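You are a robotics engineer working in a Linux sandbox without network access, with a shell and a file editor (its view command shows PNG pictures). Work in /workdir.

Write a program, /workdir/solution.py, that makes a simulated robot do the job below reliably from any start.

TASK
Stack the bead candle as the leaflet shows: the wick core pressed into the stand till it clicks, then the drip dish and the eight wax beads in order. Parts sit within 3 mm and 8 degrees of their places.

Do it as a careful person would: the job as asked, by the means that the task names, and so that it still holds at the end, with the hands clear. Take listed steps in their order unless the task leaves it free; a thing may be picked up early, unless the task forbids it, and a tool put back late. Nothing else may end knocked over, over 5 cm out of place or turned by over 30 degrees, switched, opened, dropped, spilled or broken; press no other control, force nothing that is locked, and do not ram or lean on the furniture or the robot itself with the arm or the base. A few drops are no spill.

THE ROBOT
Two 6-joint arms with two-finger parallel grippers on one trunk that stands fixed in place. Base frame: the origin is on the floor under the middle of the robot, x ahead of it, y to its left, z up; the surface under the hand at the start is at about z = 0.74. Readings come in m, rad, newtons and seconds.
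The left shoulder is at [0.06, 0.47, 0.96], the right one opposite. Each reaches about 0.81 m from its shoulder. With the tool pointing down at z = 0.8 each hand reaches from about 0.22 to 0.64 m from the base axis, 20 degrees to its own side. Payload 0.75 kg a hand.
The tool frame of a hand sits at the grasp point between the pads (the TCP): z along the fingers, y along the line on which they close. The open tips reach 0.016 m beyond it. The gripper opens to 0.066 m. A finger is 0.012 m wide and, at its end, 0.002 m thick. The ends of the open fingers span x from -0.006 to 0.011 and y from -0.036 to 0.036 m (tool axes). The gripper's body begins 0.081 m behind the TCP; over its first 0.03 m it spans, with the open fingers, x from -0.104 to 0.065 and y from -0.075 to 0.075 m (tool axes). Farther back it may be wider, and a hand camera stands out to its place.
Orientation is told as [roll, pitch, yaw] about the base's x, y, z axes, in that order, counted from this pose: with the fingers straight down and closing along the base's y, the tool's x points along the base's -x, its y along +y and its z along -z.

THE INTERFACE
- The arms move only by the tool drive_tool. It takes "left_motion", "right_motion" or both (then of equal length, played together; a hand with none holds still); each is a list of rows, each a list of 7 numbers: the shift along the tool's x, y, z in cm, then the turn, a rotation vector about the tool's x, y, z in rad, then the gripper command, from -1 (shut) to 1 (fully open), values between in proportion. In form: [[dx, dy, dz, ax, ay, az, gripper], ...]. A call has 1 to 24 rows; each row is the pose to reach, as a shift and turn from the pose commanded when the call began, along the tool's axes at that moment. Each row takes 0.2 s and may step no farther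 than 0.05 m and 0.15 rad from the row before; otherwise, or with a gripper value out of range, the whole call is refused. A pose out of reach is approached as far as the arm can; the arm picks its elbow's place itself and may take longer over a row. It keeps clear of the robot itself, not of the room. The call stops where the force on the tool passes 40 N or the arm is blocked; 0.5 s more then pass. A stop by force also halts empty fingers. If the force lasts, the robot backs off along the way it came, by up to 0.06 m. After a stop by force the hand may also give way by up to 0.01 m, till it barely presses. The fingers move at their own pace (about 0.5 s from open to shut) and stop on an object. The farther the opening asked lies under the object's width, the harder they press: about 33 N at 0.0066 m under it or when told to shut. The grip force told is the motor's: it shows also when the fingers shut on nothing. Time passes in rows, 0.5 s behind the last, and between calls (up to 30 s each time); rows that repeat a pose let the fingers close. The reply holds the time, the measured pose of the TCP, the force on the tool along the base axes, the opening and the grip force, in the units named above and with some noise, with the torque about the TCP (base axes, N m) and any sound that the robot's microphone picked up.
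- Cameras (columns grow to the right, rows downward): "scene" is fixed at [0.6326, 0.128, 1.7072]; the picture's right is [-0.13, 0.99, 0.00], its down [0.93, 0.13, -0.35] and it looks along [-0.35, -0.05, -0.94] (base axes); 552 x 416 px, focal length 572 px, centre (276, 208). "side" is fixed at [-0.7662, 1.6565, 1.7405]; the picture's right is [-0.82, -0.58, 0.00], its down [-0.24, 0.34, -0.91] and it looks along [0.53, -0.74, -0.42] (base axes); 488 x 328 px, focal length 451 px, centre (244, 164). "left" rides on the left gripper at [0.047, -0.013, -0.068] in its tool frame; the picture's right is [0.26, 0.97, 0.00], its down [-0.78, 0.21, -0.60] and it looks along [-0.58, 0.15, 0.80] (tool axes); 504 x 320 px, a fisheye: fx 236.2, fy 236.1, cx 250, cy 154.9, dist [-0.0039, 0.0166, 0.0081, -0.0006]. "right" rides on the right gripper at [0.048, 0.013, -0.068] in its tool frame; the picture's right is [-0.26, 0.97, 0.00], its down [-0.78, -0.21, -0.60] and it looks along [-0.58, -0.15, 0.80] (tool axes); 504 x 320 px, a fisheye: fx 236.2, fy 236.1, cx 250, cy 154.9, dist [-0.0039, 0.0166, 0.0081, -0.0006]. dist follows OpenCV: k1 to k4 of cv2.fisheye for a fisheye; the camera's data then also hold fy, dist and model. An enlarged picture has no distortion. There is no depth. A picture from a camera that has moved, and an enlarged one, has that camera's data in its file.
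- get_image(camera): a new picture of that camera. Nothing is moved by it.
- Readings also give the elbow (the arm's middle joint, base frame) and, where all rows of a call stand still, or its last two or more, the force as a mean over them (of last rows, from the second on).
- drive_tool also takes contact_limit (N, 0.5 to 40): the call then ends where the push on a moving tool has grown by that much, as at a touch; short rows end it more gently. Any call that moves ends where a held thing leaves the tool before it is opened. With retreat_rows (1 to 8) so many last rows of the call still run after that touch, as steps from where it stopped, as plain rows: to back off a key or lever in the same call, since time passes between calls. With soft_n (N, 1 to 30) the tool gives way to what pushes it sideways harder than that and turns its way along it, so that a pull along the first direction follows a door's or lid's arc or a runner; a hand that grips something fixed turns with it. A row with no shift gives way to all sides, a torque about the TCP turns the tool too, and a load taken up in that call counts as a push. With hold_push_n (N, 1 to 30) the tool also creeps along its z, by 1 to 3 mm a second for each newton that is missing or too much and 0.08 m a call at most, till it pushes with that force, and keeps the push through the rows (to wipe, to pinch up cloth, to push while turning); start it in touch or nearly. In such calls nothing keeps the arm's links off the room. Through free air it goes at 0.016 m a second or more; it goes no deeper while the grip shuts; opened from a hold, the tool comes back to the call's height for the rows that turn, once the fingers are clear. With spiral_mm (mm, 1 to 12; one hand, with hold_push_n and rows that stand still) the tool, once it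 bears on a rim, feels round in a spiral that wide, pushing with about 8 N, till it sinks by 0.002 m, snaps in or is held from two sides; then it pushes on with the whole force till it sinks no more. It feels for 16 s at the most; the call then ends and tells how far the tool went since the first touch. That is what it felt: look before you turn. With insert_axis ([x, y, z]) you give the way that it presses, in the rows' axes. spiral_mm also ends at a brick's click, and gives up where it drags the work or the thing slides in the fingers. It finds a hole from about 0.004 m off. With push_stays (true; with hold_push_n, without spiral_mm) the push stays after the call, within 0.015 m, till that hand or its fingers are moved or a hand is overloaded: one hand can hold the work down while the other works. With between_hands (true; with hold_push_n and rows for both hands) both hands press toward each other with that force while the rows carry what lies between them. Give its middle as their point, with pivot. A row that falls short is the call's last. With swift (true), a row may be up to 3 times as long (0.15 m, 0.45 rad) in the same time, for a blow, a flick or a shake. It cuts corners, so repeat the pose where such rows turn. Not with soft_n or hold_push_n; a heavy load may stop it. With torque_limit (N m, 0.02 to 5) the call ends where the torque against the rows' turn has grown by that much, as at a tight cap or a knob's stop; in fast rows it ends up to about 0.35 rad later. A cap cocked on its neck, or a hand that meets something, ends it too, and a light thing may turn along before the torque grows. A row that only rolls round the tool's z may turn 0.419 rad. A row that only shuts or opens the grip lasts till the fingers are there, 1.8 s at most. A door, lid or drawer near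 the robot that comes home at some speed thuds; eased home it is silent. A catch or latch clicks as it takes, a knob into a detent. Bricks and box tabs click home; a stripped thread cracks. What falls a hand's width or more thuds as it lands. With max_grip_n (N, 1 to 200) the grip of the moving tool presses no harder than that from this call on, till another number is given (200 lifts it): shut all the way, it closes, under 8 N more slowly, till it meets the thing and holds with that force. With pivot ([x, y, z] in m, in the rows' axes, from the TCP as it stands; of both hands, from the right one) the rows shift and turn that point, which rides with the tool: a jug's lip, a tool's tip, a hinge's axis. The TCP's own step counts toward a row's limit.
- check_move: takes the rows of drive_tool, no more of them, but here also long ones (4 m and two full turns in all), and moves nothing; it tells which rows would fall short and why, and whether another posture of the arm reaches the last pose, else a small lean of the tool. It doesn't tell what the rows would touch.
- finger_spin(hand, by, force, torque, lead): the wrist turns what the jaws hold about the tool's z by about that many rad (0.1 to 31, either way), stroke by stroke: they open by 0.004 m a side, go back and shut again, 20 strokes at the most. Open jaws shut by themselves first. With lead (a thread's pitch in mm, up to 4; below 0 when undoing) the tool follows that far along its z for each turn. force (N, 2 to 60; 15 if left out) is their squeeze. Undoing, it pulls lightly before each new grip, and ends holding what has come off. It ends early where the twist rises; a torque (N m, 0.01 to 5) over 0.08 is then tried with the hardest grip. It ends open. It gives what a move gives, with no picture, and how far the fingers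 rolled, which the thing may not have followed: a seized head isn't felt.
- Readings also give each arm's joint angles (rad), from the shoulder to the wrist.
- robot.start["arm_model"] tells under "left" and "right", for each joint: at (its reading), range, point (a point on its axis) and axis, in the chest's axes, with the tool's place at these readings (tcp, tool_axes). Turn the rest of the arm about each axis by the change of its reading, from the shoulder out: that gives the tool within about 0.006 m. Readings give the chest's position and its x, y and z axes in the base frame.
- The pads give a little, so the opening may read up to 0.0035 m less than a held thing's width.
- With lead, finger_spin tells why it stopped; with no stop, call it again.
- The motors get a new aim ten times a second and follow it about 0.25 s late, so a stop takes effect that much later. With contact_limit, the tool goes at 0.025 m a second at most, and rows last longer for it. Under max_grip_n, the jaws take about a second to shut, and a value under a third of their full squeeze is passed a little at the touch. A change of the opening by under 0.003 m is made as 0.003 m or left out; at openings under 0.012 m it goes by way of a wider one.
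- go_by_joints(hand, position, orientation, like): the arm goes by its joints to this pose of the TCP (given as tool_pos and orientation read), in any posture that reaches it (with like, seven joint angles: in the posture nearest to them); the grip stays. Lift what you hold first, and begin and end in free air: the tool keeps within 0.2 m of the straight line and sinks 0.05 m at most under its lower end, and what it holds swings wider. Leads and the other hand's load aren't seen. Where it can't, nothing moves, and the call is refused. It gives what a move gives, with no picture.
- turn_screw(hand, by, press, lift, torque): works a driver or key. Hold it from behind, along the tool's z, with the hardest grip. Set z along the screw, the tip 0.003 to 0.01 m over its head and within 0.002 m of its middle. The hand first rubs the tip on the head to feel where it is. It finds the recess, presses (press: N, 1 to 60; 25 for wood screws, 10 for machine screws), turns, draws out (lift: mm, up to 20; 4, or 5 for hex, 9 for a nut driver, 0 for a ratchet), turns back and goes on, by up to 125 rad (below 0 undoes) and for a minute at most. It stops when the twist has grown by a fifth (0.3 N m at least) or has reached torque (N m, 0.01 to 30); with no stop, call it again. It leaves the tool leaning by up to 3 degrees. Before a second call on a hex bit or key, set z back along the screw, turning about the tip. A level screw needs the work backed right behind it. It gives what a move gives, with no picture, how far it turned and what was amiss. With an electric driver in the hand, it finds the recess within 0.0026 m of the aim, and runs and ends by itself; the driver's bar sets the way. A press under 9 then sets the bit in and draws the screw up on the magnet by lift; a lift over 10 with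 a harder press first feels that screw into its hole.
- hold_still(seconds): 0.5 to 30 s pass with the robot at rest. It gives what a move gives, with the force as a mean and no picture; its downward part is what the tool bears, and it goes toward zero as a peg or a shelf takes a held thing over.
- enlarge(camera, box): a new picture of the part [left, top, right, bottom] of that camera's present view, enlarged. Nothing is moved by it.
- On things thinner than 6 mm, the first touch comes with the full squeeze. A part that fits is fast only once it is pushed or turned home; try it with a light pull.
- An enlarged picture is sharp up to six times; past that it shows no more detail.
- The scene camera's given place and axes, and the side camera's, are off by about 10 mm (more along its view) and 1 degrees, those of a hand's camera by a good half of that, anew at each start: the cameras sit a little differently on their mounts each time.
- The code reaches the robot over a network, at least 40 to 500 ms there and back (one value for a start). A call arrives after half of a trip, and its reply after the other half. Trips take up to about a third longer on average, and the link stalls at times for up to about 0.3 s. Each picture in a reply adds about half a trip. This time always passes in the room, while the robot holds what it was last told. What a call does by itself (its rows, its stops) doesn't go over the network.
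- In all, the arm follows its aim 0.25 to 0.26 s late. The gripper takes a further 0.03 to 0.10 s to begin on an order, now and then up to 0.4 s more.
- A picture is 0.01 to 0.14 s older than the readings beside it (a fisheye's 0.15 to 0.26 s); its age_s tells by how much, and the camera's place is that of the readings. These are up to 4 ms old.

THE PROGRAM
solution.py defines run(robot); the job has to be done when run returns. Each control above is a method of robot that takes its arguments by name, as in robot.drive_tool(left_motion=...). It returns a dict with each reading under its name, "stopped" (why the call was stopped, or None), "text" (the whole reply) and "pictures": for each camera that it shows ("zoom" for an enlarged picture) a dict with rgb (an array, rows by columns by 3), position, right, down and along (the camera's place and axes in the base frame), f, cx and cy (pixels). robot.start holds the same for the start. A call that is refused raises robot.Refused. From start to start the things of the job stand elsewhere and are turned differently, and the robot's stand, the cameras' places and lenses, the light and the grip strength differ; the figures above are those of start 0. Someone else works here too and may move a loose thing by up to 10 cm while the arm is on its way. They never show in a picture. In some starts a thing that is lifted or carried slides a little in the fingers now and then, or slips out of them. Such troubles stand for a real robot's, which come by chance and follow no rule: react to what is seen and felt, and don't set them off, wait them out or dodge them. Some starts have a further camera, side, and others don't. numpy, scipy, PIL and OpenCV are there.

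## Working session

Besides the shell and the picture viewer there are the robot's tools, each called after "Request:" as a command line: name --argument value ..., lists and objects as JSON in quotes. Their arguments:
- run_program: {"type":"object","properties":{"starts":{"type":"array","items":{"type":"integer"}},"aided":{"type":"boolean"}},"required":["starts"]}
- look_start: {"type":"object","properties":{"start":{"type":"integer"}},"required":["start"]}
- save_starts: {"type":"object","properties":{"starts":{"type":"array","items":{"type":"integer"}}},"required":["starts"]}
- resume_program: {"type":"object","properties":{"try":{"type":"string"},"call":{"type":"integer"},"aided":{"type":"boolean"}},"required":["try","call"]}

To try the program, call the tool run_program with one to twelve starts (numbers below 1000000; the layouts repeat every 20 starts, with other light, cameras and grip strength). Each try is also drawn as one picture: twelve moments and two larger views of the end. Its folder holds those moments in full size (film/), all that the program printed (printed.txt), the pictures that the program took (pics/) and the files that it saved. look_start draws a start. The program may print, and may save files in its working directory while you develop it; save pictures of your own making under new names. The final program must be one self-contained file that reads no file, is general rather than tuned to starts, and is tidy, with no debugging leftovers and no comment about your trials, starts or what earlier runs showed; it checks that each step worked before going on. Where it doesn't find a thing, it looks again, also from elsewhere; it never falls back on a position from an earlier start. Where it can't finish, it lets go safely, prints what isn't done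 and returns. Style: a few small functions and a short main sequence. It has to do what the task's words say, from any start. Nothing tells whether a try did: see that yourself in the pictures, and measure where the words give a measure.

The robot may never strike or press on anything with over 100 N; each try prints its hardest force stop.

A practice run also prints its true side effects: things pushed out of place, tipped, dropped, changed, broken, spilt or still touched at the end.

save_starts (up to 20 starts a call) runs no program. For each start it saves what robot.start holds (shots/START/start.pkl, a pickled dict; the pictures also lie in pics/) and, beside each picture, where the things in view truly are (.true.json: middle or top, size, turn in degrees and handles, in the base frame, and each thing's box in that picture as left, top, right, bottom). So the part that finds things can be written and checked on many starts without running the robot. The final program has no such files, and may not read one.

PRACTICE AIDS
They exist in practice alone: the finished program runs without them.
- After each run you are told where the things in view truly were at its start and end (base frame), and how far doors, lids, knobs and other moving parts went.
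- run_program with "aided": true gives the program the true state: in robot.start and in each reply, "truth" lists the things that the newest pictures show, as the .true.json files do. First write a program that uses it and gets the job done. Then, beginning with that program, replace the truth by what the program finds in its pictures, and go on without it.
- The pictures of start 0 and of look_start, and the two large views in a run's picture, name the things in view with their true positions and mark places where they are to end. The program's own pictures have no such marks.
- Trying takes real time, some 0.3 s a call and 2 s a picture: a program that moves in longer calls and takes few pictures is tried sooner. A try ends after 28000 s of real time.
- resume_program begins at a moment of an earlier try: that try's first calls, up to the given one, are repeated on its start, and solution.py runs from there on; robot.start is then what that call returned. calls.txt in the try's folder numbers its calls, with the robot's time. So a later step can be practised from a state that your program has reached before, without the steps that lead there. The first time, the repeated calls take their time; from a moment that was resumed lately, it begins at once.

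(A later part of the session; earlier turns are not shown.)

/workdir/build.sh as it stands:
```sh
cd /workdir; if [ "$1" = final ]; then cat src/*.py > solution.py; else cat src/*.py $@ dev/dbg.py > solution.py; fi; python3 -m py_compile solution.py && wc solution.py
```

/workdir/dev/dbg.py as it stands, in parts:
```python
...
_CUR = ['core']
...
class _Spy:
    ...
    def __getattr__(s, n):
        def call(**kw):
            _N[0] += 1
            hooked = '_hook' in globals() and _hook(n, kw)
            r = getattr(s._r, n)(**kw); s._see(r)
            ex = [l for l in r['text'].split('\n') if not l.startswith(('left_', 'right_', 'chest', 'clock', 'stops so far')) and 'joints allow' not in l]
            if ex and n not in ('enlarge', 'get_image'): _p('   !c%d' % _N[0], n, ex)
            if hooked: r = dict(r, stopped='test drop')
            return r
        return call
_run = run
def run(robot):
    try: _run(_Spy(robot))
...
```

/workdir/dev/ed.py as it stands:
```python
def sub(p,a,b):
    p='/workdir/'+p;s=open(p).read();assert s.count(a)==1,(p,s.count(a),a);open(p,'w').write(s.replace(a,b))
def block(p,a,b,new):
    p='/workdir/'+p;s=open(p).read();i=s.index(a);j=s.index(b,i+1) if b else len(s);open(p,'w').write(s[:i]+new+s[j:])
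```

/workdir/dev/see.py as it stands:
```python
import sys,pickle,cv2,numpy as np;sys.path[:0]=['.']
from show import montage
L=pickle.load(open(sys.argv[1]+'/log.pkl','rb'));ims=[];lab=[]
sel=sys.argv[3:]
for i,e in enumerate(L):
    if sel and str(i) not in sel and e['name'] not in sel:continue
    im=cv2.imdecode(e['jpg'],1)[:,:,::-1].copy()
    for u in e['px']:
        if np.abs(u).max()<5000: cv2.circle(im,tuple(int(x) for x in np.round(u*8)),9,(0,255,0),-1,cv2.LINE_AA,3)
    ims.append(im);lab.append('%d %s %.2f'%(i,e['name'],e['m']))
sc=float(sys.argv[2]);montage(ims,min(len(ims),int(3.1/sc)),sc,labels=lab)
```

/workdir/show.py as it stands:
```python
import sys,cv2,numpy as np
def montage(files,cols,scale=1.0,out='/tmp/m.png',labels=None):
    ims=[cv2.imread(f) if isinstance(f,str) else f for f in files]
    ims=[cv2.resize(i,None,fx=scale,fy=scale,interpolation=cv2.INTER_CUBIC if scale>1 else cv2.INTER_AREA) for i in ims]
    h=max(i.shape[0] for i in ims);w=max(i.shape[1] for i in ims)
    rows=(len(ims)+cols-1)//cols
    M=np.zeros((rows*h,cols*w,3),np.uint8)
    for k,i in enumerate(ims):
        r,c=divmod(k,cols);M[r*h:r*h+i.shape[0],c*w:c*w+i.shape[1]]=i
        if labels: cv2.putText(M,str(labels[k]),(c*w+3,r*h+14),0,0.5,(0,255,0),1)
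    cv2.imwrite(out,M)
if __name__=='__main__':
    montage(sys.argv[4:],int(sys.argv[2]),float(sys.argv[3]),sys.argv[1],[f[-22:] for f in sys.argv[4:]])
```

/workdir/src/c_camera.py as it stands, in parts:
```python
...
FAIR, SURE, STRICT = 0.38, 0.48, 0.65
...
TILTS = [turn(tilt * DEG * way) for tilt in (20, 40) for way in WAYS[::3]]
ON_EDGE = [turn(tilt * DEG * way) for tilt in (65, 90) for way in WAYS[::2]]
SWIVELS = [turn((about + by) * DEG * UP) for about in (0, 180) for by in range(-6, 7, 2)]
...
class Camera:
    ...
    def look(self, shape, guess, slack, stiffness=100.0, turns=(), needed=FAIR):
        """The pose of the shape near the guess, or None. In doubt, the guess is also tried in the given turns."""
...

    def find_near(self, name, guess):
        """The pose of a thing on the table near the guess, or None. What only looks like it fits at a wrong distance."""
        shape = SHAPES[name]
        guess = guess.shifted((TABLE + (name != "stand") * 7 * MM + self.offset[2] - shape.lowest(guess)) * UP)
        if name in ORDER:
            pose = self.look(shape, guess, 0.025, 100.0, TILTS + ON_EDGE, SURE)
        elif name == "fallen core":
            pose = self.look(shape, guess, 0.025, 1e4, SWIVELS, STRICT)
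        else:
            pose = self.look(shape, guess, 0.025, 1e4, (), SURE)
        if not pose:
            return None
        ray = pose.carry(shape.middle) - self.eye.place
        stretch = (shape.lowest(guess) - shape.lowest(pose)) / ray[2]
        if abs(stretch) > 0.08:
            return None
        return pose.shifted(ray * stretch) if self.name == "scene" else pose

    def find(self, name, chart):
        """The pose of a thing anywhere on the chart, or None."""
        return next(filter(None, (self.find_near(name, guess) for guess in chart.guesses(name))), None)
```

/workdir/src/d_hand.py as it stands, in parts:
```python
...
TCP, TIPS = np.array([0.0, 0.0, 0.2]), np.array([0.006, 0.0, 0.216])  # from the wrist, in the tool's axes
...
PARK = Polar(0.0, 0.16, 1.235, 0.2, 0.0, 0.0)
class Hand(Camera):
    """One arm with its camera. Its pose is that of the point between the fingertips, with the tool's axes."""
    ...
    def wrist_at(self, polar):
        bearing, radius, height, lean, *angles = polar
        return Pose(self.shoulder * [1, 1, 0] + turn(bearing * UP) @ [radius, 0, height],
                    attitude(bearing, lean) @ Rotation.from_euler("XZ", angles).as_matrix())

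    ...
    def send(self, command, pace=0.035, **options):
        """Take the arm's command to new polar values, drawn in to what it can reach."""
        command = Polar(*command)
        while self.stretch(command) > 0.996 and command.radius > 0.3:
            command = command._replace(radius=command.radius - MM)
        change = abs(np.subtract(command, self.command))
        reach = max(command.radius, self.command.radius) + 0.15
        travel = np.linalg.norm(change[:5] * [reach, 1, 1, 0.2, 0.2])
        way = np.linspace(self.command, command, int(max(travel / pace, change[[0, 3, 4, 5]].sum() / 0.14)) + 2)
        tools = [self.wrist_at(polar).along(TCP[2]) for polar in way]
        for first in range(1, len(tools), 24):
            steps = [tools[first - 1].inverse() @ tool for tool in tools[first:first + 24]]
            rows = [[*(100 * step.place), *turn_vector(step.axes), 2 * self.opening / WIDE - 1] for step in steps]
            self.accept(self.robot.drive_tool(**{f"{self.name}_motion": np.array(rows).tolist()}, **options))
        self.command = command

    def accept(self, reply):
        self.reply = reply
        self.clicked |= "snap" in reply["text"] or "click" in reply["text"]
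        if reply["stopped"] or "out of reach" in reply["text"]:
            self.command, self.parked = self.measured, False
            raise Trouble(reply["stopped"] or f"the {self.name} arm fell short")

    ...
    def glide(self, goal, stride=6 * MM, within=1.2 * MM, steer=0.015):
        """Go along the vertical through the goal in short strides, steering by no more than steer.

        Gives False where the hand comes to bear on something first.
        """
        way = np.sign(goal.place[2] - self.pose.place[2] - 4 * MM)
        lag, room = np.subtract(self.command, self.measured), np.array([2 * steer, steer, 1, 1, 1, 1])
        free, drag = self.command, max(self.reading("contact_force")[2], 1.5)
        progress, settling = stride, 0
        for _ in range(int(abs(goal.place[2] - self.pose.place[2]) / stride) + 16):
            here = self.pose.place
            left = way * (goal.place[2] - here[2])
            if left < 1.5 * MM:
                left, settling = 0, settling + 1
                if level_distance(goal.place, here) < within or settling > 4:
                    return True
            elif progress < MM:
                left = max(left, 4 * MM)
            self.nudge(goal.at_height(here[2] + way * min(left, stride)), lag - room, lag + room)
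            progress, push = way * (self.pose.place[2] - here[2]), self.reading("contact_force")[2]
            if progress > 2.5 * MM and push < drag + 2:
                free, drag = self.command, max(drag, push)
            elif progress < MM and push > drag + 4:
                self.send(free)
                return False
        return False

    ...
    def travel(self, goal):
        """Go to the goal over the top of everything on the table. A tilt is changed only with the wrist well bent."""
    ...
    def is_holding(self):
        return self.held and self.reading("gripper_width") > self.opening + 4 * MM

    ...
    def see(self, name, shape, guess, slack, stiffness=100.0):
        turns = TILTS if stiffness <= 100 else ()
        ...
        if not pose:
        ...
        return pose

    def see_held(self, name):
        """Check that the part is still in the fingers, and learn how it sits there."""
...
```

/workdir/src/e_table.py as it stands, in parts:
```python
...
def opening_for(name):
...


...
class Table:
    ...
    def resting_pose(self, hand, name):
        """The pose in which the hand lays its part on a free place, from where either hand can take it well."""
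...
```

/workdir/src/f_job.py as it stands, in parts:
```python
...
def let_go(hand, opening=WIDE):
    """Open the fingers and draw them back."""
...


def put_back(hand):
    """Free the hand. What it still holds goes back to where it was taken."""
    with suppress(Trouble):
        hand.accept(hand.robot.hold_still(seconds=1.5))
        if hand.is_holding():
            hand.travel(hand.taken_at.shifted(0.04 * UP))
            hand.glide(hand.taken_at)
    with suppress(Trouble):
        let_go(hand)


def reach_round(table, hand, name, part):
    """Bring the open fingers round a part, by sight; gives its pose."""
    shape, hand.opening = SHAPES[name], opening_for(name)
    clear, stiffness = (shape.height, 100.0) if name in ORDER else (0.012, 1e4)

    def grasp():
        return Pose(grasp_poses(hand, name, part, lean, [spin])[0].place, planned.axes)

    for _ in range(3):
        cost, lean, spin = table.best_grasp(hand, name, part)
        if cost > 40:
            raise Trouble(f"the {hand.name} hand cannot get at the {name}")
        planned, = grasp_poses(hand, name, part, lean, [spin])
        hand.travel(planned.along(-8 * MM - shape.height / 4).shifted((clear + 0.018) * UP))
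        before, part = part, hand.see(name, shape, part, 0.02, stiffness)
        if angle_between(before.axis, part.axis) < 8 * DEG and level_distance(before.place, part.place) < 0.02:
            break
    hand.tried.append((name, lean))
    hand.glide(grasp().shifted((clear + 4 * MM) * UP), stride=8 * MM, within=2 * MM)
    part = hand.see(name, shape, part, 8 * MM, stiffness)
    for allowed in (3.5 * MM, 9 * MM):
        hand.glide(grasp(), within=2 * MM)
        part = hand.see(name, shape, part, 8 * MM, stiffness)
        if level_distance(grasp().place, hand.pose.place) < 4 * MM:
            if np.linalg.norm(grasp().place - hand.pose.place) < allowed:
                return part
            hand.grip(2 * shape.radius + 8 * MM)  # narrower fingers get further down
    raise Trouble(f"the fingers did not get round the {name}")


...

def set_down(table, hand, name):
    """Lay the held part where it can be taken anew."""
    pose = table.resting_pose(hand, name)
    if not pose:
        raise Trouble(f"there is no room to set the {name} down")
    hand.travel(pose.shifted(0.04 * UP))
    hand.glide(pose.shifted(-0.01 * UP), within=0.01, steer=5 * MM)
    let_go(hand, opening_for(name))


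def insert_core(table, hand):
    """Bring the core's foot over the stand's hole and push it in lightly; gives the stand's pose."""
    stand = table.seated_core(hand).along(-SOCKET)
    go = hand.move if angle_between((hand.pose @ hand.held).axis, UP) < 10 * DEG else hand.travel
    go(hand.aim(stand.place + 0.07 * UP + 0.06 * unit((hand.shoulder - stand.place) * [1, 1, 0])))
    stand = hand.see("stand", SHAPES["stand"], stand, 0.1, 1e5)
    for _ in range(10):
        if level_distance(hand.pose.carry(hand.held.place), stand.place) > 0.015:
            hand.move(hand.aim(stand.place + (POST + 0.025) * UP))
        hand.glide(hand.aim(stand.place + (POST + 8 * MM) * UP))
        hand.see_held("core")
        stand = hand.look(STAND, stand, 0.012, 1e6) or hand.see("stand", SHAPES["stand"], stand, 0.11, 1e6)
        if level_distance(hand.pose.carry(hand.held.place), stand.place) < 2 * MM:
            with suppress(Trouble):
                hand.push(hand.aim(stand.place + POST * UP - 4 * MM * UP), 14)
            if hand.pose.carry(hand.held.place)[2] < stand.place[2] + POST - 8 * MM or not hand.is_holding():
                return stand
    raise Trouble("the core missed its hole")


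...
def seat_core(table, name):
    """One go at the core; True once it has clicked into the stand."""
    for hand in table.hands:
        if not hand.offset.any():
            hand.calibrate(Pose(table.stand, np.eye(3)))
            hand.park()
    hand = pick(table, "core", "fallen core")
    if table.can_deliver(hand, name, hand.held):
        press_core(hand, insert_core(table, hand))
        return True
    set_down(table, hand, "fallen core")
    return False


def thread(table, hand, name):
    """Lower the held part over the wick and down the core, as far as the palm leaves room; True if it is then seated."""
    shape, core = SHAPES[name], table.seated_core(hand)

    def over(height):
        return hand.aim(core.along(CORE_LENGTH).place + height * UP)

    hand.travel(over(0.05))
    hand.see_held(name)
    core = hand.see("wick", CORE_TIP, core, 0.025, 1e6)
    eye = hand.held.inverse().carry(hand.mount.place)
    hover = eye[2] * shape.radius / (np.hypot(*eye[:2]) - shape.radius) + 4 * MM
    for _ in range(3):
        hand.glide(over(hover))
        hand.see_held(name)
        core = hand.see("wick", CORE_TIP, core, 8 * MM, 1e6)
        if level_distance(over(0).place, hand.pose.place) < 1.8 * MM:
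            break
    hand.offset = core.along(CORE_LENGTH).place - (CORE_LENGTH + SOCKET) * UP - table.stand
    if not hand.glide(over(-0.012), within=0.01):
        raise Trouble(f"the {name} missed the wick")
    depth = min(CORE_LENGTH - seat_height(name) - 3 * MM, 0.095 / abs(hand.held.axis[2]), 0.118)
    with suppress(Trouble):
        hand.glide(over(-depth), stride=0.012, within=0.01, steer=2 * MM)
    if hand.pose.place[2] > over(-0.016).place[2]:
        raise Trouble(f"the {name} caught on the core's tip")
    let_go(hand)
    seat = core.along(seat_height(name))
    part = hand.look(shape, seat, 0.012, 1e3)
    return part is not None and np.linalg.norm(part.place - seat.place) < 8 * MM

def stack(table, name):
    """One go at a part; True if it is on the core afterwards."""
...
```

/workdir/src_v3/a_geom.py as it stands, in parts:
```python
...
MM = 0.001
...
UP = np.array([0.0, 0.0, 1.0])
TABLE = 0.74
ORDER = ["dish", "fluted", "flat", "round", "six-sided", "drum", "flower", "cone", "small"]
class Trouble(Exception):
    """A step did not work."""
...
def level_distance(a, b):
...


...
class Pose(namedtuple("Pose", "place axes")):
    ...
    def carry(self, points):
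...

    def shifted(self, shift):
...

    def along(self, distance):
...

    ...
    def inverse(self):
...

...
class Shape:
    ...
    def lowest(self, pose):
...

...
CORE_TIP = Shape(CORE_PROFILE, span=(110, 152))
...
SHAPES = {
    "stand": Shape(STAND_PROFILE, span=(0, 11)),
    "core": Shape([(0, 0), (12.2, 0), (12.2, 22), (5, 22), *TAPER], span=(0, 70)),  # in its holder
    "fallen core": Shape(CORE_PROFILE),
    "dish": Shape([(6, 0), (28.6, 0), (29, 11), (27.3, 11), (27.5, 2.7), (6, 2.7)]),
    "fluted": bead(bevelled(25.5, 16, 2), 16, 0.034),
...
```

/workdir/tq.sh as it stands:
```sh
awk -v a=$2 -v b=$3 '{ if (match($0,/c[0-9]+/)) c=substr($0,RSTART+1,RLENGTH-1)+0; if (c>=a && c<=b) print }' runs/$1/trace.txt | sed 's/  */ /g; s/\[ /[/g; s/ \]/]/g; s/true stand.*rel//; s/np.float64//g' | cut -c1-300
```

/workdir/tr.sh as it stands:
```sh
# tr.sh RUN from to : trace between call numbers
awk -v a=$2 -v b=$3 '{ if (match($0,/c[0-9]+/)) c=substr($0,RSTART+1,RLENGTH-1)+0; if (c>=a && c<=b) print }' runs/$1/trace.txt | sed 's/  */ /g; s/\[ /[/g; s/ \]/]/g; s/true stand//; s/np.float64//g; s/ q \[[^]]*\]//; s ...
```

View /tmp/m.png

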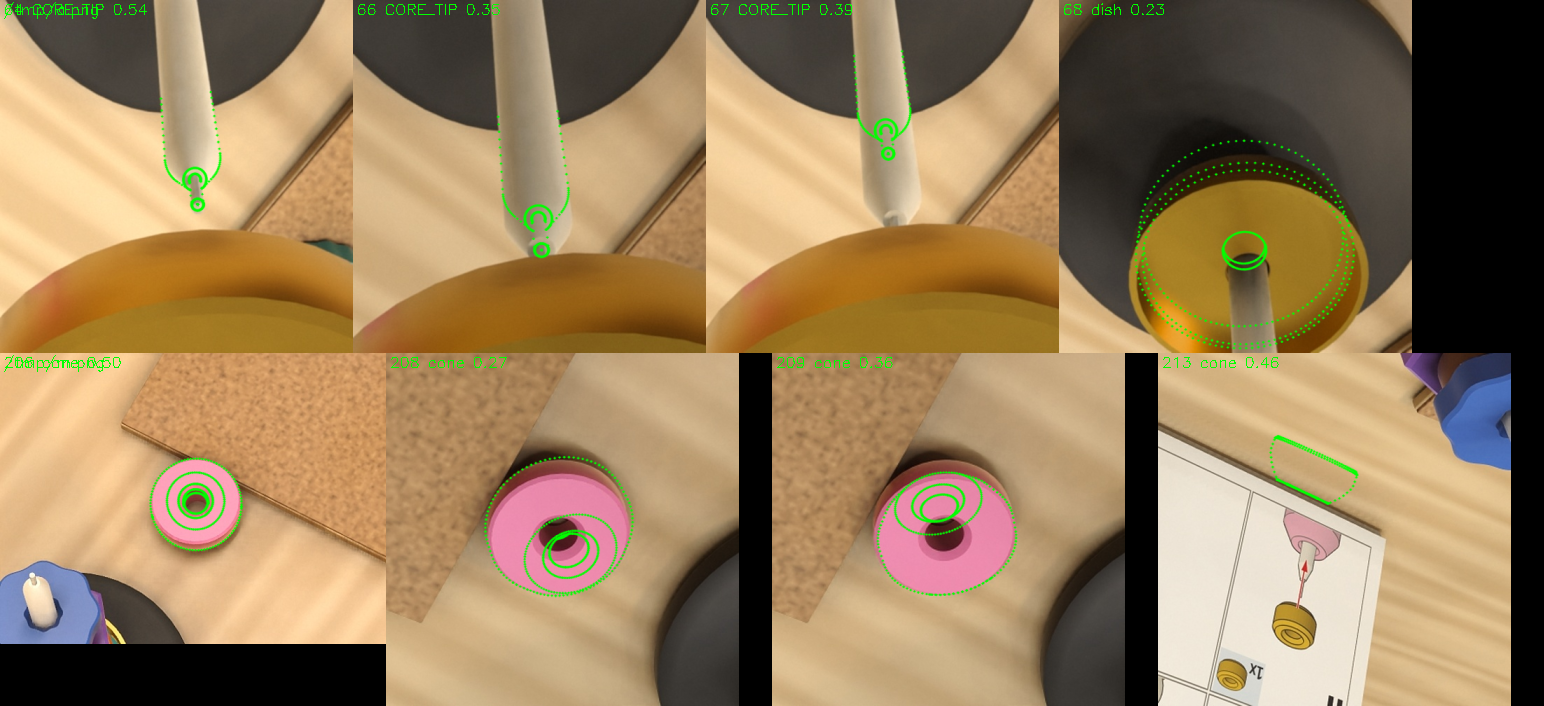

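```bash
cd /workdir && python3 - <<'E'
import sys;sys.path[:0]=['dev']
from ed import *
H='src/d_hand.py';J='src/f_job.py';C='src/c_camera.py';T='src/e_table.py'
block(H,'        change = abs(np.subtract(command','        for first in range(1, len(tools)','''        sketch = [self.wrist_at(polar).carry(TCP) for polar in np.linspace(self.command, command, 11)]
        length = 10 * np.linalg.norm(np.diff(sketch, axis=0), axis=1).max()
        angle = abs(np.subtract(command, self.command))[[0, 3, 4, 5]].sum()
        way = np.linspace(self.command, command, int(max(length / pace, angle / 0.12)) + 2)
        tools = [self.wrist_at(polar).along(TCP[2]) for polar in way]
''')
sub(H,'elif progress < MM and push > drag + 4:','elif (progress < MM and push > drag + 4) or push > 20:')
block(C,'    def find_near(','        if not pose:','''    def find_near(self, name, guess, expected=True):
        """The pose of a thing on the table near the guess, or None. What only looks like it fits at a wrong distance."""
        shape = SHAPES[name]
        guess = guess.shifted((TABLE + (name != "stand") * 7 * MM + self.offset[2] - shape.lowest(guess)) * UP)
        if name in ORDER:
            pose = self.look(shape, guess, 0.025, 100.0, TILTS, SURE) or self.look(shape, guess, 0.035, 100.0, ON_EDGE, 0.57)
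        elif name == "fallen core":
            pose = self.look(shape, guess, 0.025, 1e3, SWIVELS, SURE if expected else STRICT)
        else:
            pose = self.look(shape, guess, 0.025, 1e4, (), SURE)
''')
sub(C,'self.find_near(name, guess) for','self.find_near(name, guess, expected=False) for')
sub(C,'''        if abs(stretch) > 0.08:''','''        if abs(stretch) > 0.06 + 0.02 / np.linalg.norm(ray):''')
sub(J,'''    hand.travel(over(0.05))
    hand.see_held(name)
    core = hand.see("wick", CORE_TIP, core, 0.025, 1e6)
    eye = hand.held.inverse().carry(hand.mount.place)
    hover = eye[2] * shape.radius / (np.hypot(*eye[:2]) - shape.radius) + 4 * MM
    for _ in range(3):
        hand.glide(over(hover))
        hand.see_held(name)
        core = hand.see("wick", CORE_TIP, core, 8 * MM, 1e6)
        if level_distance(over(0).place, hand.pose.place) < 1.8 * MM:
            break
''','''    eye = hand.held.inverse().carry(hand.mount.place)
    hover = eye[2] * shape.radius / (np.hypot(*eye[:2]) - shape.radius)  # any lower, and the part hides the wick
    hand.travel(over(max(0.05, hover + 0.012)))
    hand.see_held(name)
    core = hand.see("wick", CORE_TIP, core, 0.025, 1e6)
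    for _ in range(4):
        hand.glide(over(hover + 6 * MM))
        if hand.pose.place[2] > over(hover).place[2]:
            hand.see_held(name)
            core = hand.see("wick", CORE_TIP, core, 8 * MM, 1e6)
            if level_distance(over(0).place, hand.pose.place) < 1.8 * MM:
                break
''')
block(J,'def put_back(hand):','def reach_round(','')
block(J,'def set_down(','def insert_core(','''def set_down(table, hand, name):
    """Lay the held part on a free place, or else where it was taken."""
    pose = table.resting_pose(hand, name if name in ORDER else "fallen core") or hand.taken_at
    hand.travel(pose.shifted(0.04 * UP))
    hand.glide(pose.shifted(-0.01 * UP), within=0.01, steer=5 * MM)
    let_go(hand, opening_for(name))


def free_hand(table, hand, name):
    """After a trouble, set down what the hand still holds and open it."""
    with suppress(Trouble):
        hand.accept(hand.robot.hold_still(seconds=1.5))
        if hand.is_holding():
            set_down(table, hand, name)
    with suppress(Trouble):
        if hand.held:
            let_go(hand)


''')
sub(J,'set_down(table, hand, "fallen core")','set_down(table, hand, name)')
sub(J,'put_back(hand)','free_hand(table, hand, name)')
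E
grep -n "Refused" src/*.py; sed -n '/def press_core/,/^def seat/p' src/f_job.py >/dev/null; grep -h -B1 -A3 "fit CORE_TIP" runs/014_start4[0-4]/trace.txt | grep -c glide; grep -h "glide True" runs/014*/trace.txt | sed 's/[][]/ /g' | awk '{print int($6/2)*2}' | sort -n | uniq -c | tr '\n' ' '
```

```text
src/d_hand.py:204:            with suppress(Trouble, self.robot.Refused):
4
      1 -8       4 -6       9 -4      40 -2     653 0       8 2       1 4 
```

```bash
cd /workdir && python3 - <<'E'
import sys;sys.path[:0]=['dev']
from ed import *
H='src/d_hand.py';J='src/f_job.py';C='src/c_camera.py';T='src/e_table.py'
sub(H,'''self.accept(self.robot.drive_tool(**{f"{self.name}_motion": np.array(rows).tolist()}, **options))''','''self.order(self.robot.drive_tool, **{f"{self.name}_motion": np.array(rows).tolist()}, **options)''')
sub(H,'''    def accept(self, reply):
        self.reply = reply
''','''    def order(self, control, **arguments):
        """Use one of the robot's controls and take in its reply."""
        try:
            reply = self.reply = control(**arguments)
        except self.robot.Refused as refusal:
            raise Trouble(refusal) from None
''')
sub(H,'''            with suppress(Trouble, self.robot.Refused):
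                self.accept(self.robot.go_by_joints(hand=self.name, position=self.wrist_at(PARK).carry(TCP).tolist(),
                                                    orientation=[0, -PARK.lean, 0], like=[0, -0.4, 0, 2, 0, 1.3, 0]))
''','''            with suppress(Trouble):
                self.order(self.robot.go_by_joints, hand=self.name, position=self.wrist_at(PARK).carry(TCP).tolist(),
                           orientation=[0, -PARK.lean, 0], like=[0, -0.4, 0, 2, 0, 1.3, 0])
''')
sub(J,'hand.accept(hand.robot.hold_still(seconds=1.5))','hand.order(hand.robot.hold_still, seconds=1.5)')
sub(J,'''    for hand in table.hands:
        if not hand.offset.any():''','''    for hand in table.hands:
        if hand.clicked:
            return True
        if not hand.offset.any():''')
sub('dev/dbg.py',"            if hooked: r = dict(r, stopped='test drop')\n","""            if hooked:
                k, g = hooked
                s._r.drive_tool(**{k: [[0] * 6 + [min(1, g + .7)]] * 4}); r = s._r.drive_tool(**{k: [[0] * 6 + [g]] * 3}); _N[0] += 2
                r = dict(r, stopped='test drop')
""")
E
cat > dev/drop.py <<'E'


import inspect as _in, random as _rd, os as _os
_rd.seed(_os.urandom(8))
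_DROP = {n: 1 for n in ['core'] + ORDER}
_HOLE = [_rd.random() < .5]
def _hook(n, kw):
    key = 'left_motion' if 'left_motion' in kw else 'right_motion'; rows = kw.get(key)
    fs = [f.function for f in _in.stack(0)]
    if n == 'drive_tool' and _HOLE[0] and 'push' in fs and _T['core']['centre'][2] < .846:
        _HOLE[0] = False; Hand._abort = True
        return key, rows[-1][6]
    if n == 'drive_tool' and _DROP.get(_CUR[0]) and len(rows) > 3 and ('thread' in fs or 'insert_core' in fs) and not {'glide', 'let_go', 'push'} & set(fs):
        if 'rise' in fs and _rd.random() < .5: return
        _DROP[_CUR[0]] -= 1
        del rows[_rd.randrange(1, len(rows) + 1):]
        return key, rows[-1][6]
_pc = press_core
def press_core(hand, stand):
    if getattr(Hand, '_abort', 0):
        Hand._abort = False; raise Trouble('test: core left in the hole')
    return _pc(hand, stand)
E
sh build.sh dev/drop.py
```

```text
 1201  7286 59478 solution.py
```

Request:
run_program --starts '[17,72,73,75,76,78]' --aided true

```text
start 17: the program ran to its end; ended at 1354 s after 1205 calls; force stops 0; side effects: none; picture: runs/017_start17/film.png
truly, at the start (base frame, m): iron candle stand middle [0.422, 0.115, 0.757], turned 98.0 degrees; drip dish middle [0.307, -0.1, 0.754], turned 8.0 degrees; fluted wax bead middle [0.441, 0.242, 0.754], turned -172.0 degrees; flat wax bead middle [0.323, 0.254, 0.754], turned -112.0 degrees; round wax bead middle [0.38, -0.116, 0.76], turned -180.0 degrees; six-sided wax bead middle [0.294, 0.423, 0.755], turned -164.0 degrees; drum wax bead middle [0.44, -0.097, 0.756], turned 85.0 degrees; flower wax bead middle [0.367, 0.472, 0.754], turned 105.0 degrees; cone wax bead middle [0.446, -0.02, 0.758], turned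 85.0 degrees; small wax bead middle [0.443, 0.406, 0.755], turned -38.0 degrees; wick core middle [0.431, -0.167, 0.825], turned 85.0 degrees; core board middle [0.392, -0.088, 0.755], turned -95.0 degrees; bead candle leaflet middle [0.617, 0.158, 0.873], turned -86.0 degrees; bead board middle [0.391, 0.363, 0.744], turned -86.0 degrees; folded teal t-shirt middle [0.629, -0.429, 0.769], turned -89.0 degrees; folded teal t-shirt middle [0.646, -0.424, 0.749], turned -91.0 degrees
truly, at the end (base frame, m): iron candle stand middle [0.422, 0.115, 0.757], turned 98.0 degrees; drip dish middle [0.422, 0.115, 0.779], turned 33.0 degrees; fluted wax bead middle [0.421, 0.116, 0.785], turned -142.0 degrees; flat wax bead middle [0.422, 0.116, 0.798], turned -102.0 degrees; round wax bead middle [0.421, 0.115, 0.814], turned -173.0 degrees; six-sided wax bead middle [0.422, 0.116, 0.832], turned 162.0 degrees; drum wax bead middle [0.421, 0.115, 0.846], turned 99.0 degrees; flower wax bead middle [0.422, 0.115, 0.858], turned 58.0 degrees; cone wax bead middle [0.422, 0.115, 0.872], turned 60.0 degrees; small wax bead middle [0.422, 0.116, 0.887], turned -53.0 degrees; wick core middle [0.422, 0.115, 0.832], turned -79.0 degrees; bead board middle [0.391, 0.363, 0.744], turned -86.0 degrees; teal t-shirt middle [0.575, 0.684, 0.79], its own corners (two of the hem, then the upper outer ends) [[0.675, 0.642, 0.746], [0.642, 0.66, 0.745], [0.672, 0.725, 0.775], [0.672, 0.71, 0.748]], the middle of its top edge [0.516, 0.706, 0.822], 12% lying open
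c65 Trouble: test drop
c167 Trouble: stopped in row 6 (right hand): the held thing left the tool; the commanded pose is now the measured one
c303 Trouble: test drop
c412 Trouble: test drop
c518 Trouble: test drop
c558 Trouble: test drop
c711 Trouble: test drop
c815 Trouble: test drop
c939 Trouble: test drop
c1037 Trouble: test drop
c1140 Trouble: test drop
c1205 end, 1173 s

start 72: the program ran to its end; ended at 445 s after 361 calls; force stops 0; side effects: none; picture: runs/017_start72/film.png
truly, at the start (base frame, m): iron candle stand middle [0.339, 0.006, 0.757], turned -16.0 degrees; drip dish middle [0.313, -0.166, 0.754], turned 107.0 degrees; fluted wax bead middle [0.405, 0.135, 0.757], turned 10.0 degrees; flat wax bead middle [0.426, 0.284, 0.754], turned 91.0 degrees; round wax bead middle [0.375, -0.294, 0.76], turned 114.0 degrees; six-sided wax bead middle [0.335, 0.275, 0.756], turned 68.0 degrees; drum wax bead middle [0.435, -0.245, 0.756], turned 90.0 degrees; flower wax bead middle [0.307, 0.155, 0.754], turned -130.0 degrees; cone wax bead middle [0.407, -0.108, 0.754], turned -120.0 degrees; small wax bead middle [0.43, 0.21, 0.755], turned 91.0 degrees; wick core middle [0.431, -0.315, 0.825], turned 90.0 degrees; core board middle [0.387, -0.239, 0.755], turned -90.0 degrees; bead board middle [0.382, 0.207, 0.744], turned -89.0 degrees; folded teal t-shirt middle [0.629, -0.579, 0.769], turned -89.0 degrees; folded teal t-shirt middle [0.646, -0.574, 0.749], turned -91.0 degrees; bead candle leaflet middle [0.635, 0.053, 0.873], turned -85.0 degrees
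truly, at the end (base frame, m): iron candle stand middle [0.339, 0.006, 0.757], turned -16.0 degrees; drip dish middle [0.314, -0.166, 0.754], turned 107.0 degrees; fluted wax bead middle [0.405, 0.135, 0.757], turned 10.0 degrees; flat wax bead middle [0.426, 0.284, 0.754], turned 91.0 degrees; round wax bead middle [0.375, -0.294, 0.76], turned 114.0 degrees; six-sided wax bead middle [0.335, 0.275, 0.756], turned 68.0 degrees; drum wax bead middle [0.435, -0.244, 0.756], turned 90.0 degrees; flower wax bead middle [0.307, 0.155, 0.754], turned -130.0 degrees; cone wax bead middle [0.407, -0.107, 0.754], turned -119.0 degrees; small wax bead middle [0.43, 0.21, 0.755], turned 91.0 degrees; wick core middle [0.287, -0.444, 0.745], turned 93.0 degrees; core board middle [0.387, -0.239, 0.755], turned -90.0 degrees; teal t-shirt middle [0.573, 0.534, 0.79], its own corners (two of the hem, then the upper outer ends) [[0.673, 0.491, 0.746], [0.64, 0.509, 0.745], [0.67, 0.574, 0.775], [0.67, 0.559, 0.748]], the middle of its top edge [0.515, 0.556, 0.822], 12% lying open; bead board middle [0.382, 0.207, 0.744], turned -89.0 degrees; washing basket middle [0.57, 0.54, 0.782], turned -90.0 degrees
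c64 Trouble: test drop
c143 Trouble: the left hand lost sight of the fallen core
c176 Trouble: the core is not where it was
c230 Trouble: the left hand lost sight of the fallen core
c262 Trouble: the core is not where it was
c294 Trouble: the core is not where it was
c326 Trouble: the core is not where it was
c358 Trouble: the core is not where it was
c358 Not done: core, dish, fluted, flat, round, six-sided, drum, flower, cone, small
c361 end, 400 s

start 73: the program ran to its end; ended at 1367 s after 1034 calls; force stops 0; side effects: none; picture: runs/017_start73/film.png
truly, at the start (base frame, m): iron candle stand middle [0.464, 0.066, 0.757], turned 84.0 degrees; drip dish middle [0.399, -0.148, 0.754], turned -145.0 degrees; fluted wax bead middle [0.481, 0.181, 0.755], turned 161.0 degrees; flat wax bead middle [0.511, 0.398, 0.754], turned 2.0 degrees; round wax bead middle [0.338, -0.279, 0.751], turned -70.0 degrees; six-sided wax bead middle [0.392, 0.33, 0.756], turned 100.0 degrees; drum wax bead middle [0.507, -0.095, 0.756], turned -35.0 degrees; flower wax bead middle [0.368, 0.247, 0.754], turned -73.0 degrees; cone wax bead middle [0.352, -0.017, 0.755], turned -18.0 degrees; small wax bead middle [0.412, 0.414, 0.755], turned 97.0 degrees; wick core middle [0.49, -0.21, 0.825], turned 90.0 degrees; core board middle [0.445, -0.135, 0.755], turned -90.0 degrees; bead board middle [0.445, 0.305, 0.744], turned -90.0 degrees
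truly, at the end (base frame, m): iron candle stand middle [0.464, 0.066, 0.757], turned 84.0 degrees; drip dish middle [0.463, 0.066, 0.779], turned -133.0 degrees; fluted wax bead middle [0.463, 0.066, 0.785], turned 146.0 degrees; flat wax bead middle [0.463, 0.066, 0.798], turned -34.0 degrees; round wax bead middle [0.463, 0.066, 0.814], turned -96.0 degrees; six-sided wax bead middle [0.463, 0.066, 0.832], turned 44.0 degrees; drum wax bead middle [0.463, 0.066, 0.846], turned -20.0 degrees; flower wax bead middle [0.464, 0.066, 0.858], turned -87.0 degrees; cone wax bead middle [0.463, 0.066, 0.872], turned 110.0 degrees; small wax bead middle [0.464, 0.066, 0.887], turned 66.0 degrees; wick core middle [0.464, 0.066, 0.832], turned 93.0 degrees; bead board middle [0.445, 0.305, 0.744], turned -90.0 degrees
c65 Trouble: test drop
c190 Trouble: test drop
c298 Trouble: test drop
c401 Trouble: test drop
c506 Trouble: test drop
c613 Trouble: test drop
c714 Trouble: test drop
c825 Trouble: test drop
c924 Trouble: test drop
c1027 Trouble: test drop
c1034 end, 1096 s

start 75: the program ran to its end; ended at 1605 s after 1173 calls; force stops 0; side effects: none; picture: runs/017_start75/film.png
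truly, at the start (base frame, m): iron candle stand middle [0.488, 0.094, 0.757], turned -114.0 degrees; drip dish middle [0.351, -0.033, 0.754], turned -88.0 degrees; fluted wax bead middle [0.458, 0.405, 0.757], turned 109.0 degrees; flat wax bead middle [0.542, 0.414, 0.752], turned 102.0 degrees; round wax bead middle [0.394, -0.29, 0.751], turned -42.0 degrees; six-sided wax bead middle [0.361, 0.335, 0.756], turned -26.0 degrees; drum wax bead middle [0.443, -0.148, 0.756], turned -164.0 degrees; flower wax bead middle [0.369, 0.186, 0.753], turned -131.0 degrees; cone wax bead middle [0.487, -0.07, 0.758], turned 77.0 degrees; small wax bead middle [0.477, 0.326, 0.755], turned -115.0 degrees; wick core middle [0.477, -0.202, 0.825], turned 88.0 degrees; bead board middle [0.445, 0.305, 0.744], turned -90.0 degrees; core board middle [0.434, -0.125, 0.755], turned -92.0 degrees; bead candle leaflet middle [0.692, 0.124, 0.873], turned -87.0 degrees
truly, at the end (base frame, m): iron candle stand middle [0.488, 0.094, 0.757], turned -114.0 degrees; drip dish middle [0.487, 0.095, 0.779], turned -69.0 degrees; fluted wax bead middle [0.487, 0.095, 0.785], turned 77.0 degrees; flat wax bead middle [0.487, 0.095, 0.798], turned 57.0 degrees; round wax bead middle [0.488, 0.095, 0.814], turned -21.0 degrees; six-sided wax bead middle [0.488, 0.095, 0.832], turned 108.0 degrees; drum wax bead middle [0.488, 0.094, 0.846], turned -139.0 degrees; flower wax bead middle [0.488, 0.095, 0.858], turned -116.0 degrees; cone wax bead middle [0.488, 0.094, 0.872], turned 71.0 degrees; small wax bead middle [0.488, 0.094, 0.887], turned -21.0 degrees; wick core middle [0.488, 0.094, 0.832], turned -8.0 degrees; bead board middle [0.443, 0.305, 0.744], turned -89.0 degrees
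c76 Trouble: test drop
c220 Trouble: test drop
c327 Trouble: test drop
c431 Trouble: test drop
c534 Trouble: test drop
c647 Trouble: test drop
c755 Trouble: test drop
c855 Trouble: test drop
c954 Trouble: test drop
c1057 Trouble: test drop
c1173 end, 1256 s

start 76: the program ran to its end; ended at 275 s after 214 calls; force stops 0; side effects: none; picture: runs/017_start76/film.png
truly, at the start (base frame, m): iron candle stand middle [0.433, 0.089, 0.757], turned -88.0 degrees; drip dish middle [0.416, -0.027, 0.754], turned 27.0 degrees; fluted wax bead middle [0.515, 0.195, 0.757], turned 26.0 degrees; flat wax bead middle [0.5, 0.426, 0.752], turned 128.0 degrees; round wax bead middle [0.416, -0.287, 0.751], turned 22.0 degrees; six-sided wax bead middle [0.417, 0.389, 0.756], turned 88.0 degrees; drum wax bead middle [0.35, -0.12, 0.754], turned 100.0 degrees; flower wax bead middle [0.405, 0.196, 0.754], turned -66.0 degrees; cone wax bead middle [0.496, -0.028, 0.758], turned -109.0 degrees; small wax bead middle [0.505, 0.305, 0.755], turned 91.0 degrees; wick core middle [0.49, -0.21, 0.825], turned 90.0 degrees; core board middle [0.445, -0.135, 0.755], turned -90.0 degrees; bead board middle [0.457, 0.302, 0.744], turned -89.0 degrees; bead candle leaflet middle [0.687, 0.147, 0.873], turned -91.0 degrees
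truly, at the end (base frame, m): iron candle stand middle [0.433, 0.089, 0.757], turned -88.0 degrees; drip dish middle [0.416, -0.028, 0.754], turned 27.0 degrees; fluted wax bead middle [0.515, 0.195, 0.757], turned 26.0 degrees; flat wax bead middle [0.5, 0.426, 0.752], turned 128.0 degrees; round wax bead middle [0.416, -0.287, 0.751], turned 22.0 degrees; six-sided wax bead middle [0.417, 0.389, 0.756], turned 88.0 degrees; drum wax bead middle [0.35, -0.12, 0.754], turned 101.0 degrees; flower wax bead middle [0.405, 0.196, 0.754], turned -66.0 degrees; cone wax bead middle [0.496, -0.029, 0.758], turned -109.0 degrees; small wax bead middle [0.505, 0.305, 0.755], turned 91.0 degrees; wick core middle [0.477, 0.041, 0.755], turned 143.0 degrees; bead board middle [0.457, 0.302, 0.744], turned -89.0 degrees
c68 Trouble: test drop
c90 Trouble: the left hand lost sight of the fallen core
c110 Trouble: the left hand lost sight of the fallen core
c130 Trouble: the left hand lost sight of the fallen core
c150 Trouble: the left hand lost sight of the fallen core
c170 Trouble: the left hand lost sight of the fallen core
c190 Trouble: the left hand lost sight of the fallen core
c210 Trouble: the left hand lost sight of the fallen core
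c210 Not done: core, dish, fluted, flat, round, six-sided, drum, flower, cone, small
c214 end, 231 s

start 78: the program ran to its end; ended at 1631 s after 1275 calls; force stops 0; side effects: none; picture: runs/017_start78/film.png
truly, at the start (base frame, m): iron candle stand middle [0.445, 0.085, 0.757], turned -90.0 degrees; drip dish middle [0.495, -0.145, 0.754], turned -77.0 degrees; fluted wax bead middle [0.505, 0.22, 0.757], turned -166.0 degrees; flat wax bead middle [0.359, 0.19, 0.753], turned -120.0 degrees; round wax bead middle [0.351, -0.173, 0.756], turned -3.0 degrees; six-sided wax bead middle [0.403, 0.35, 0.756], turned 90.0 degrees; drum wax bead middle [0.403, -0.009, 0.754], turned 169.0 degrees; flower wax bead middle [0.501, 0.317, 0.754], turned 167.0 degrees; cone wax bead middle [0.498, -0.033, 0.758], turned -4.0 degrees; small wax bead middle [0.424, 0.185, 0.753], turned -178.0 degrees; wick core middle [0.496, -0.203, 0.825], turned 90.0 degrees; core board middle [0.45, -0.128, 0.755], turned -90.0 degrees; bead board middle [0.445, 0.305, 0.744], turned -90.0 degrees; bead candle leaflet middle [0.67, 0.05, 0.873], turned -86.0 degrees
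truly, at the end (base frame, m): iron candle stand middle [0.443, 0.082, 0.757], turned -91.0 degrees; drip dish middle [0.443, 0.082, 0.779], turned -106.0 degrees; fluted wax bead middle [0.443, 0.082, 0.785], turned -179.0 degrees; flat wax bead middle [0.442, 0.081, 0.798], turned -119.0 degrees; round wax bead middle [0.442, 0.081, 0.814], turned 91.0 degrees; six-sided wax bead middle [0.443, 0.081, 0.832], turned 102.0 degrees; drum wax bead middle [0.442, 0.082, 0.846], turned 130.0 degrees; flower wax bead middle [0.443, 0.081, 0.858], turned 142.0 degrees; cone wax bead middle [0.443, 0.082, 0.872], turned 8.0 degrees; small wax bead middle [0.443, 0.081, 0.887], turned -140.0 degrees; wick core middle [0.443, 0.082, 0.832], turned 29.0 degrees; bead board middle [0.446, 0.307, 0.744], turned -90.0 degrees
c69 Trouble: test drop
c161 Trouble: test: core left in the hole
c292 Trouble: test drop
c323 Trouble: stopped in row 4 (right hand): the held thing left the tool; the commanded pose is now the measured one
c430 Trouble: test drop
c471 Trouble: test drop
c574 Trouble: test drop
c679 Trouble: test drop
c713 Trouble: stopped in row 4 (left hand): the held thing left the tool; the commanded pose is now the measured one
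c864 Trouble: test drop
c966 Trouble: test drop
c1064 Trouble: test drop
c1167 Trouble: the left arm fell short
c1209 Trouble: test drop
c1275 end, 1327 s
```

```bash
cd /workdir && g(){ sh tr.sh 017_start$1 $2 $3 | grep -vE "^ c|best_grasp|shows_on|-> False|== (survey|stack|seat)" | cut -c1-140; echo; }; g 76 75 90 | grep -v "fit core"; g 72 70 160 | grep -vE "core 0\.[0-3]" | head -30; sh tq.sh 017_start78 1160 1167 | cut -c1-200; grep -A7 "== set_down" runs/017_start17/trace.txt | sed 's/  */ /g; s/lag.*att/att/; s/ q .* F/ F/;s/ w .*//' | head -30; python3 dev/see.py runs/017_start76 0.7 $(grep "fit fallen" runs/017_start76/trace.txt | head -6 | sed 's/ *#\([0-9]*\).*/\1/' | sed -n '2p;4,6p')
```

```text
 #15 c76 fit stand 0.84 at [431.8 99.9 735.1] d [-0.1 -2. -4.9] ax [3.3 3.5] | err [-0.2 11.9 -5.] tilt 0
== pick core fallen core c76 t64
 #20 c81 fit fallen core 0.67 at [424.3 -12.9 729.8] d [16.1 17.7 -29.5] ax [36. 44.2] | err [-4.9 4.7 -32.4] tilt 99
 #21 c81 fit fallen core 0.67 at [424.3 -13. 729.6] d [16. 17.7 -29.8] ax [36. 44.2] | err [-5. 4.7 -32.7] tilt 99
 -> Grasp(cost=(2.2746620805629725), lean=58, spin=(1.8151424220741028))
 -> Grasp(cost=inf, lean=-90, spin=(-3.07177948351002))
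== overlook fallen core left c81 t72
 #22 c84 fit fallen core 0.72 at [436.3 -19. 746.1] d [7.5 -2.1 -7.2] ax [31.3 48.] | err [0.9 3.6 -9.8] tilt 99
 #23 c84 fit fallen core 0.72 at [437. -19.8 744.4] d [7.4 -2.4 -7.4] ax [30.8 48.3] | err [0.9 3.3 -10.1] tilt 99
 -> Grasp(cost=(3.9985179846247165), lean=58, spin=(1.8151424220741028))
 #24 c88 fit fallen core 0.19 at [420.8 -24.5 748.2] d [-15.8 -5.4 2.8] ax [31.1 48.1] | err [-14.9 -1.7 -7.] tilt 99
 #25 c90 fit fallen core 0.24 at [414.6 -32.9 728.5] d [-20. -15. -17.2] ax [32.6 47.1] | err [-19.1 -11.4 -27.] tilt 99
>>> Trouble: the left hand lost sight of the fallen core

 glide False off [1.5 3.7 8.7]
== let_go right c78 t126
 #15 c85 fit stand 0.84 at [344.7 -18.1 743.5] d [-1.3 -0.2 3.5] ax [1.9 -2.3] | err [6.2 -24.8 3.5] tilt 0
== pick core fallen core c85 t132
 #16 c86 fit core 0.71 at [414.1 -128.1 751.4] d [-23.8 12. 4.4] ax [0.3 0.1] | err [127.5 316. 82.4] tilt 90
 -> Grasp(cost=(0.5545123265510012), lean=47, spin=(0.0))
 -> Grasp(cost=(0.5547416121305692), lean=40, spin=(0.0))
== overlook core left c86 t133
== overlook fallen core left c99 t144
 #26 c108 fit fallen core 0.60 at [536.9 94.4 747.9] d [3.1 16.2 -3.7] ax [-2.9 57.2] | err [246. 614.2 -0.8] tilt 90
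 #27 c108 fit fallen core 0.67 at [545.4 268.1 717.6] d [26.3 37.5 -36.5] ax [8. -56.5] | err [269.1 637.1 -33.6] tilt 90
 #28 c110 fit fallen core 0.61 at [561.6 -5.5 725.3] d [8.6 30.1 -10.4] ax [-11.2 55.5] | err [259.8 512.1 -7.7] tilt 90
 #29 c110 fit fallen core 0.67 at [542.6 -5.2 750.4] d [-0.1 32.7 0.7] ax [-3.5 57.2] | err [250.9 514.7 3.5] tilt 90
 -> Grasp(cost=(2.490758690999426), lean=58, spin=(2.3736477827122884))
 #30 c115 fit fallen core 0.44 at [539.8 -27.9 768.4] d [-3.7 -22.8 19.9] ax [-4.2 57.1] | err [247.2 491.9 23.4] tilt 90
 -> Grasp(cost=(2.1510511156317076), lean=47, spin=(2.3736477827122884))
 #31 c121 fit fallen core 0.44 at [545.5 -3.4 754.1] d [6. 24.5 -14.3] ax [-4. 57.2] | err [253.3 516.4 9.1] tilt 90
 -> Grasp(cost=(2.5174261856667903), lean=58, spin=(2.3736477827122884))
 #32 c127 fit fallen core 0.43 at [542.2 18.1 727.] d [-3.7 21.5 -26.7] ax [-4.3 57.1] | err [249.6 537.9 -17.5] tilt 90
 glide False off [0.8 1.3 5.8]
>>> Trouble: the left hand lost sight of the fallen core
 #35 c149 fit stand 0.84 at [344.7 -18.2 743.5] d [-1.3 -0.2 3.5] ax [1.9 -2.3] | err [6.2 -24.8 3.5] tilt 0
== pick core fallen core c149 t195
 #36 c150 fit core 0.71 at [414. -128.1 751.6] d [-23.7 12. 4.6] ax [0.4 0.2] | err [127.6 316.2 82.6] tilt 90
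 -> Grasp(cost=(0.549412622143977), lean=47, spin=(0.0))
 -> Grasp(cost=(0.5496371100812426), lean=40, spin=(0.0))
== overlook core left c150 t197

 !c1160 drive_tool ['head pan, tilt: [0.108, 1.058]']
 c1160 l [431. 179.8 779.6] lag [0.3 0.4 -13.3 -6.2] att [19.8 22.7 54.9] q [46.2 32.3 -96.4] F [1.4 -0.7 -2.4] w 26.9  [-14. 103. 783.]/39
 glide True off [2. -0.3 -0.4]
 !c1161 drive_tool ['head pan, tilt: [0.108, 1.058]']
 #255 c1162 fit small 0.68 at [430.2 185.5 777.7] d [-0.7 -0.1 1.6] ax [-0.1 -35.4] | err [2.2 -3.2 -0.6] tilt 39
 held: tips ahead 3.2 up 5.1 lean 68.2 side -0.1
== set_down small left c1162 t1185
== resting_pose small left c1162 t1185
 !c1163 drive_tool ['head pan, tilt: [0.108, 1.058]']
 c1163 l [430.4 177.2 953.4] lag [0.3 4. -15.7 -8.6] att [19.8 22.7 54.9] q [27.6 56.5 -71.2] F [0.4 -0.1 -1.6] w 26.9  [-15. 100. 958.]/39
 !c1164 drive_tool ['head pan, tilt: [0.108, 1.058]']
 c1164 l [409.6 281. 949.8] lag [0.1 5. -15.2 -7.5] att [0. 0. 54.9] q [0.3 76.9 -55.4] F [-0.8 -0.3 -2.5] w 26.9  [-36. 201. 954.]/67
 !c1165 drive_tool ['head pan, tilt: [0.108, 1.058]']
 c1165 l [423.6 -179.4 950.9] lag [-1.4 1.7 -9.3 -5.] att [48.6 0. 2.7] q [0.2 50.3 -3.1] F [-2.9 5.7 0.2] w 26.9  [-21. -259. 967.]/18
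 !c1166 drive_tool ['head pan, tilt: [0.108, 1.058]']
 c1166 l [428.1 -181.4 778.7] lag [-0.4 -2. -8.3 -7.] att [48.6 0. 2.7] q [0.3 28.1 -3.] F [-2.9 5.7 2.1] w 26.9  [-18. -261. 786.]/20
 !c1167 drive_tool ['left hand out of reach, approached as far as the arm can: row 2 (row 2: joint 2 at its end (1 is at the shoulder); short by 0.005 m and 0.017 rad)', 'head pan, tilt: [0.108, 1.058
>>> Trouble: the left arm fell short
== set_down core right c108 t98
== resting_pose fallen core right c108 t98
 c109 r [ 394. -160.7 950.1] att [ 2.1 0. -3.8] F [-0.1 0.6 -2.4]
 c110 r [ 356.9 -338.5 960.2] att [ 0.3 0. 127.8] F [1.9 0.5 1.2]
 c111 r [ 359.2 -342.6 784.9] att [ 0.3 0. 127.8] F [0.6 0.5 1.3]
 c112 r [ 358.5 -343. 777.7] att [ 0.5 0. 127.8] F [0.7 0.6 1.2]
 c113 r [ 358.8 -343.4 770.3] att [ 0.7 0. 127.8] F [0.2 0.3 1.1]
 c114 r [ 355.8 -344.1 763.9] att [ 0.5 0. 127.8] F [-0.8 0.1 1.7]
--
== set_down six-sided left c662 t629
== resting_pose six-sided left c662 t629
 c663 l [286.5 416.8 954.3] att [ 5.7 -4.7 -2.8] F [ 1.1 -0.3 -1.8]
 c664 l [398.1 523.1 962.6] att [-12.8 0. -0.1] F [-2.6 -0.7 -0.3]
 c665 l [398.3 522.3 787.3] att [-12.8 0. -0.1] F [0.6 0.1 0.9]
 c666 l [398.4 522.2 780.2] att [-12.7 0. -0.1] F [ 0.2 -0.1 1.2]
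 c667 l [397.9 522.3 775.6] att [-12.5 0. -0.1] F [ 1.9 -0.1 1.6]
 c668 l [397.6 522.4 768.5] att [-12.4 0. -0.1] F [1.2 0.8 1.3]
```

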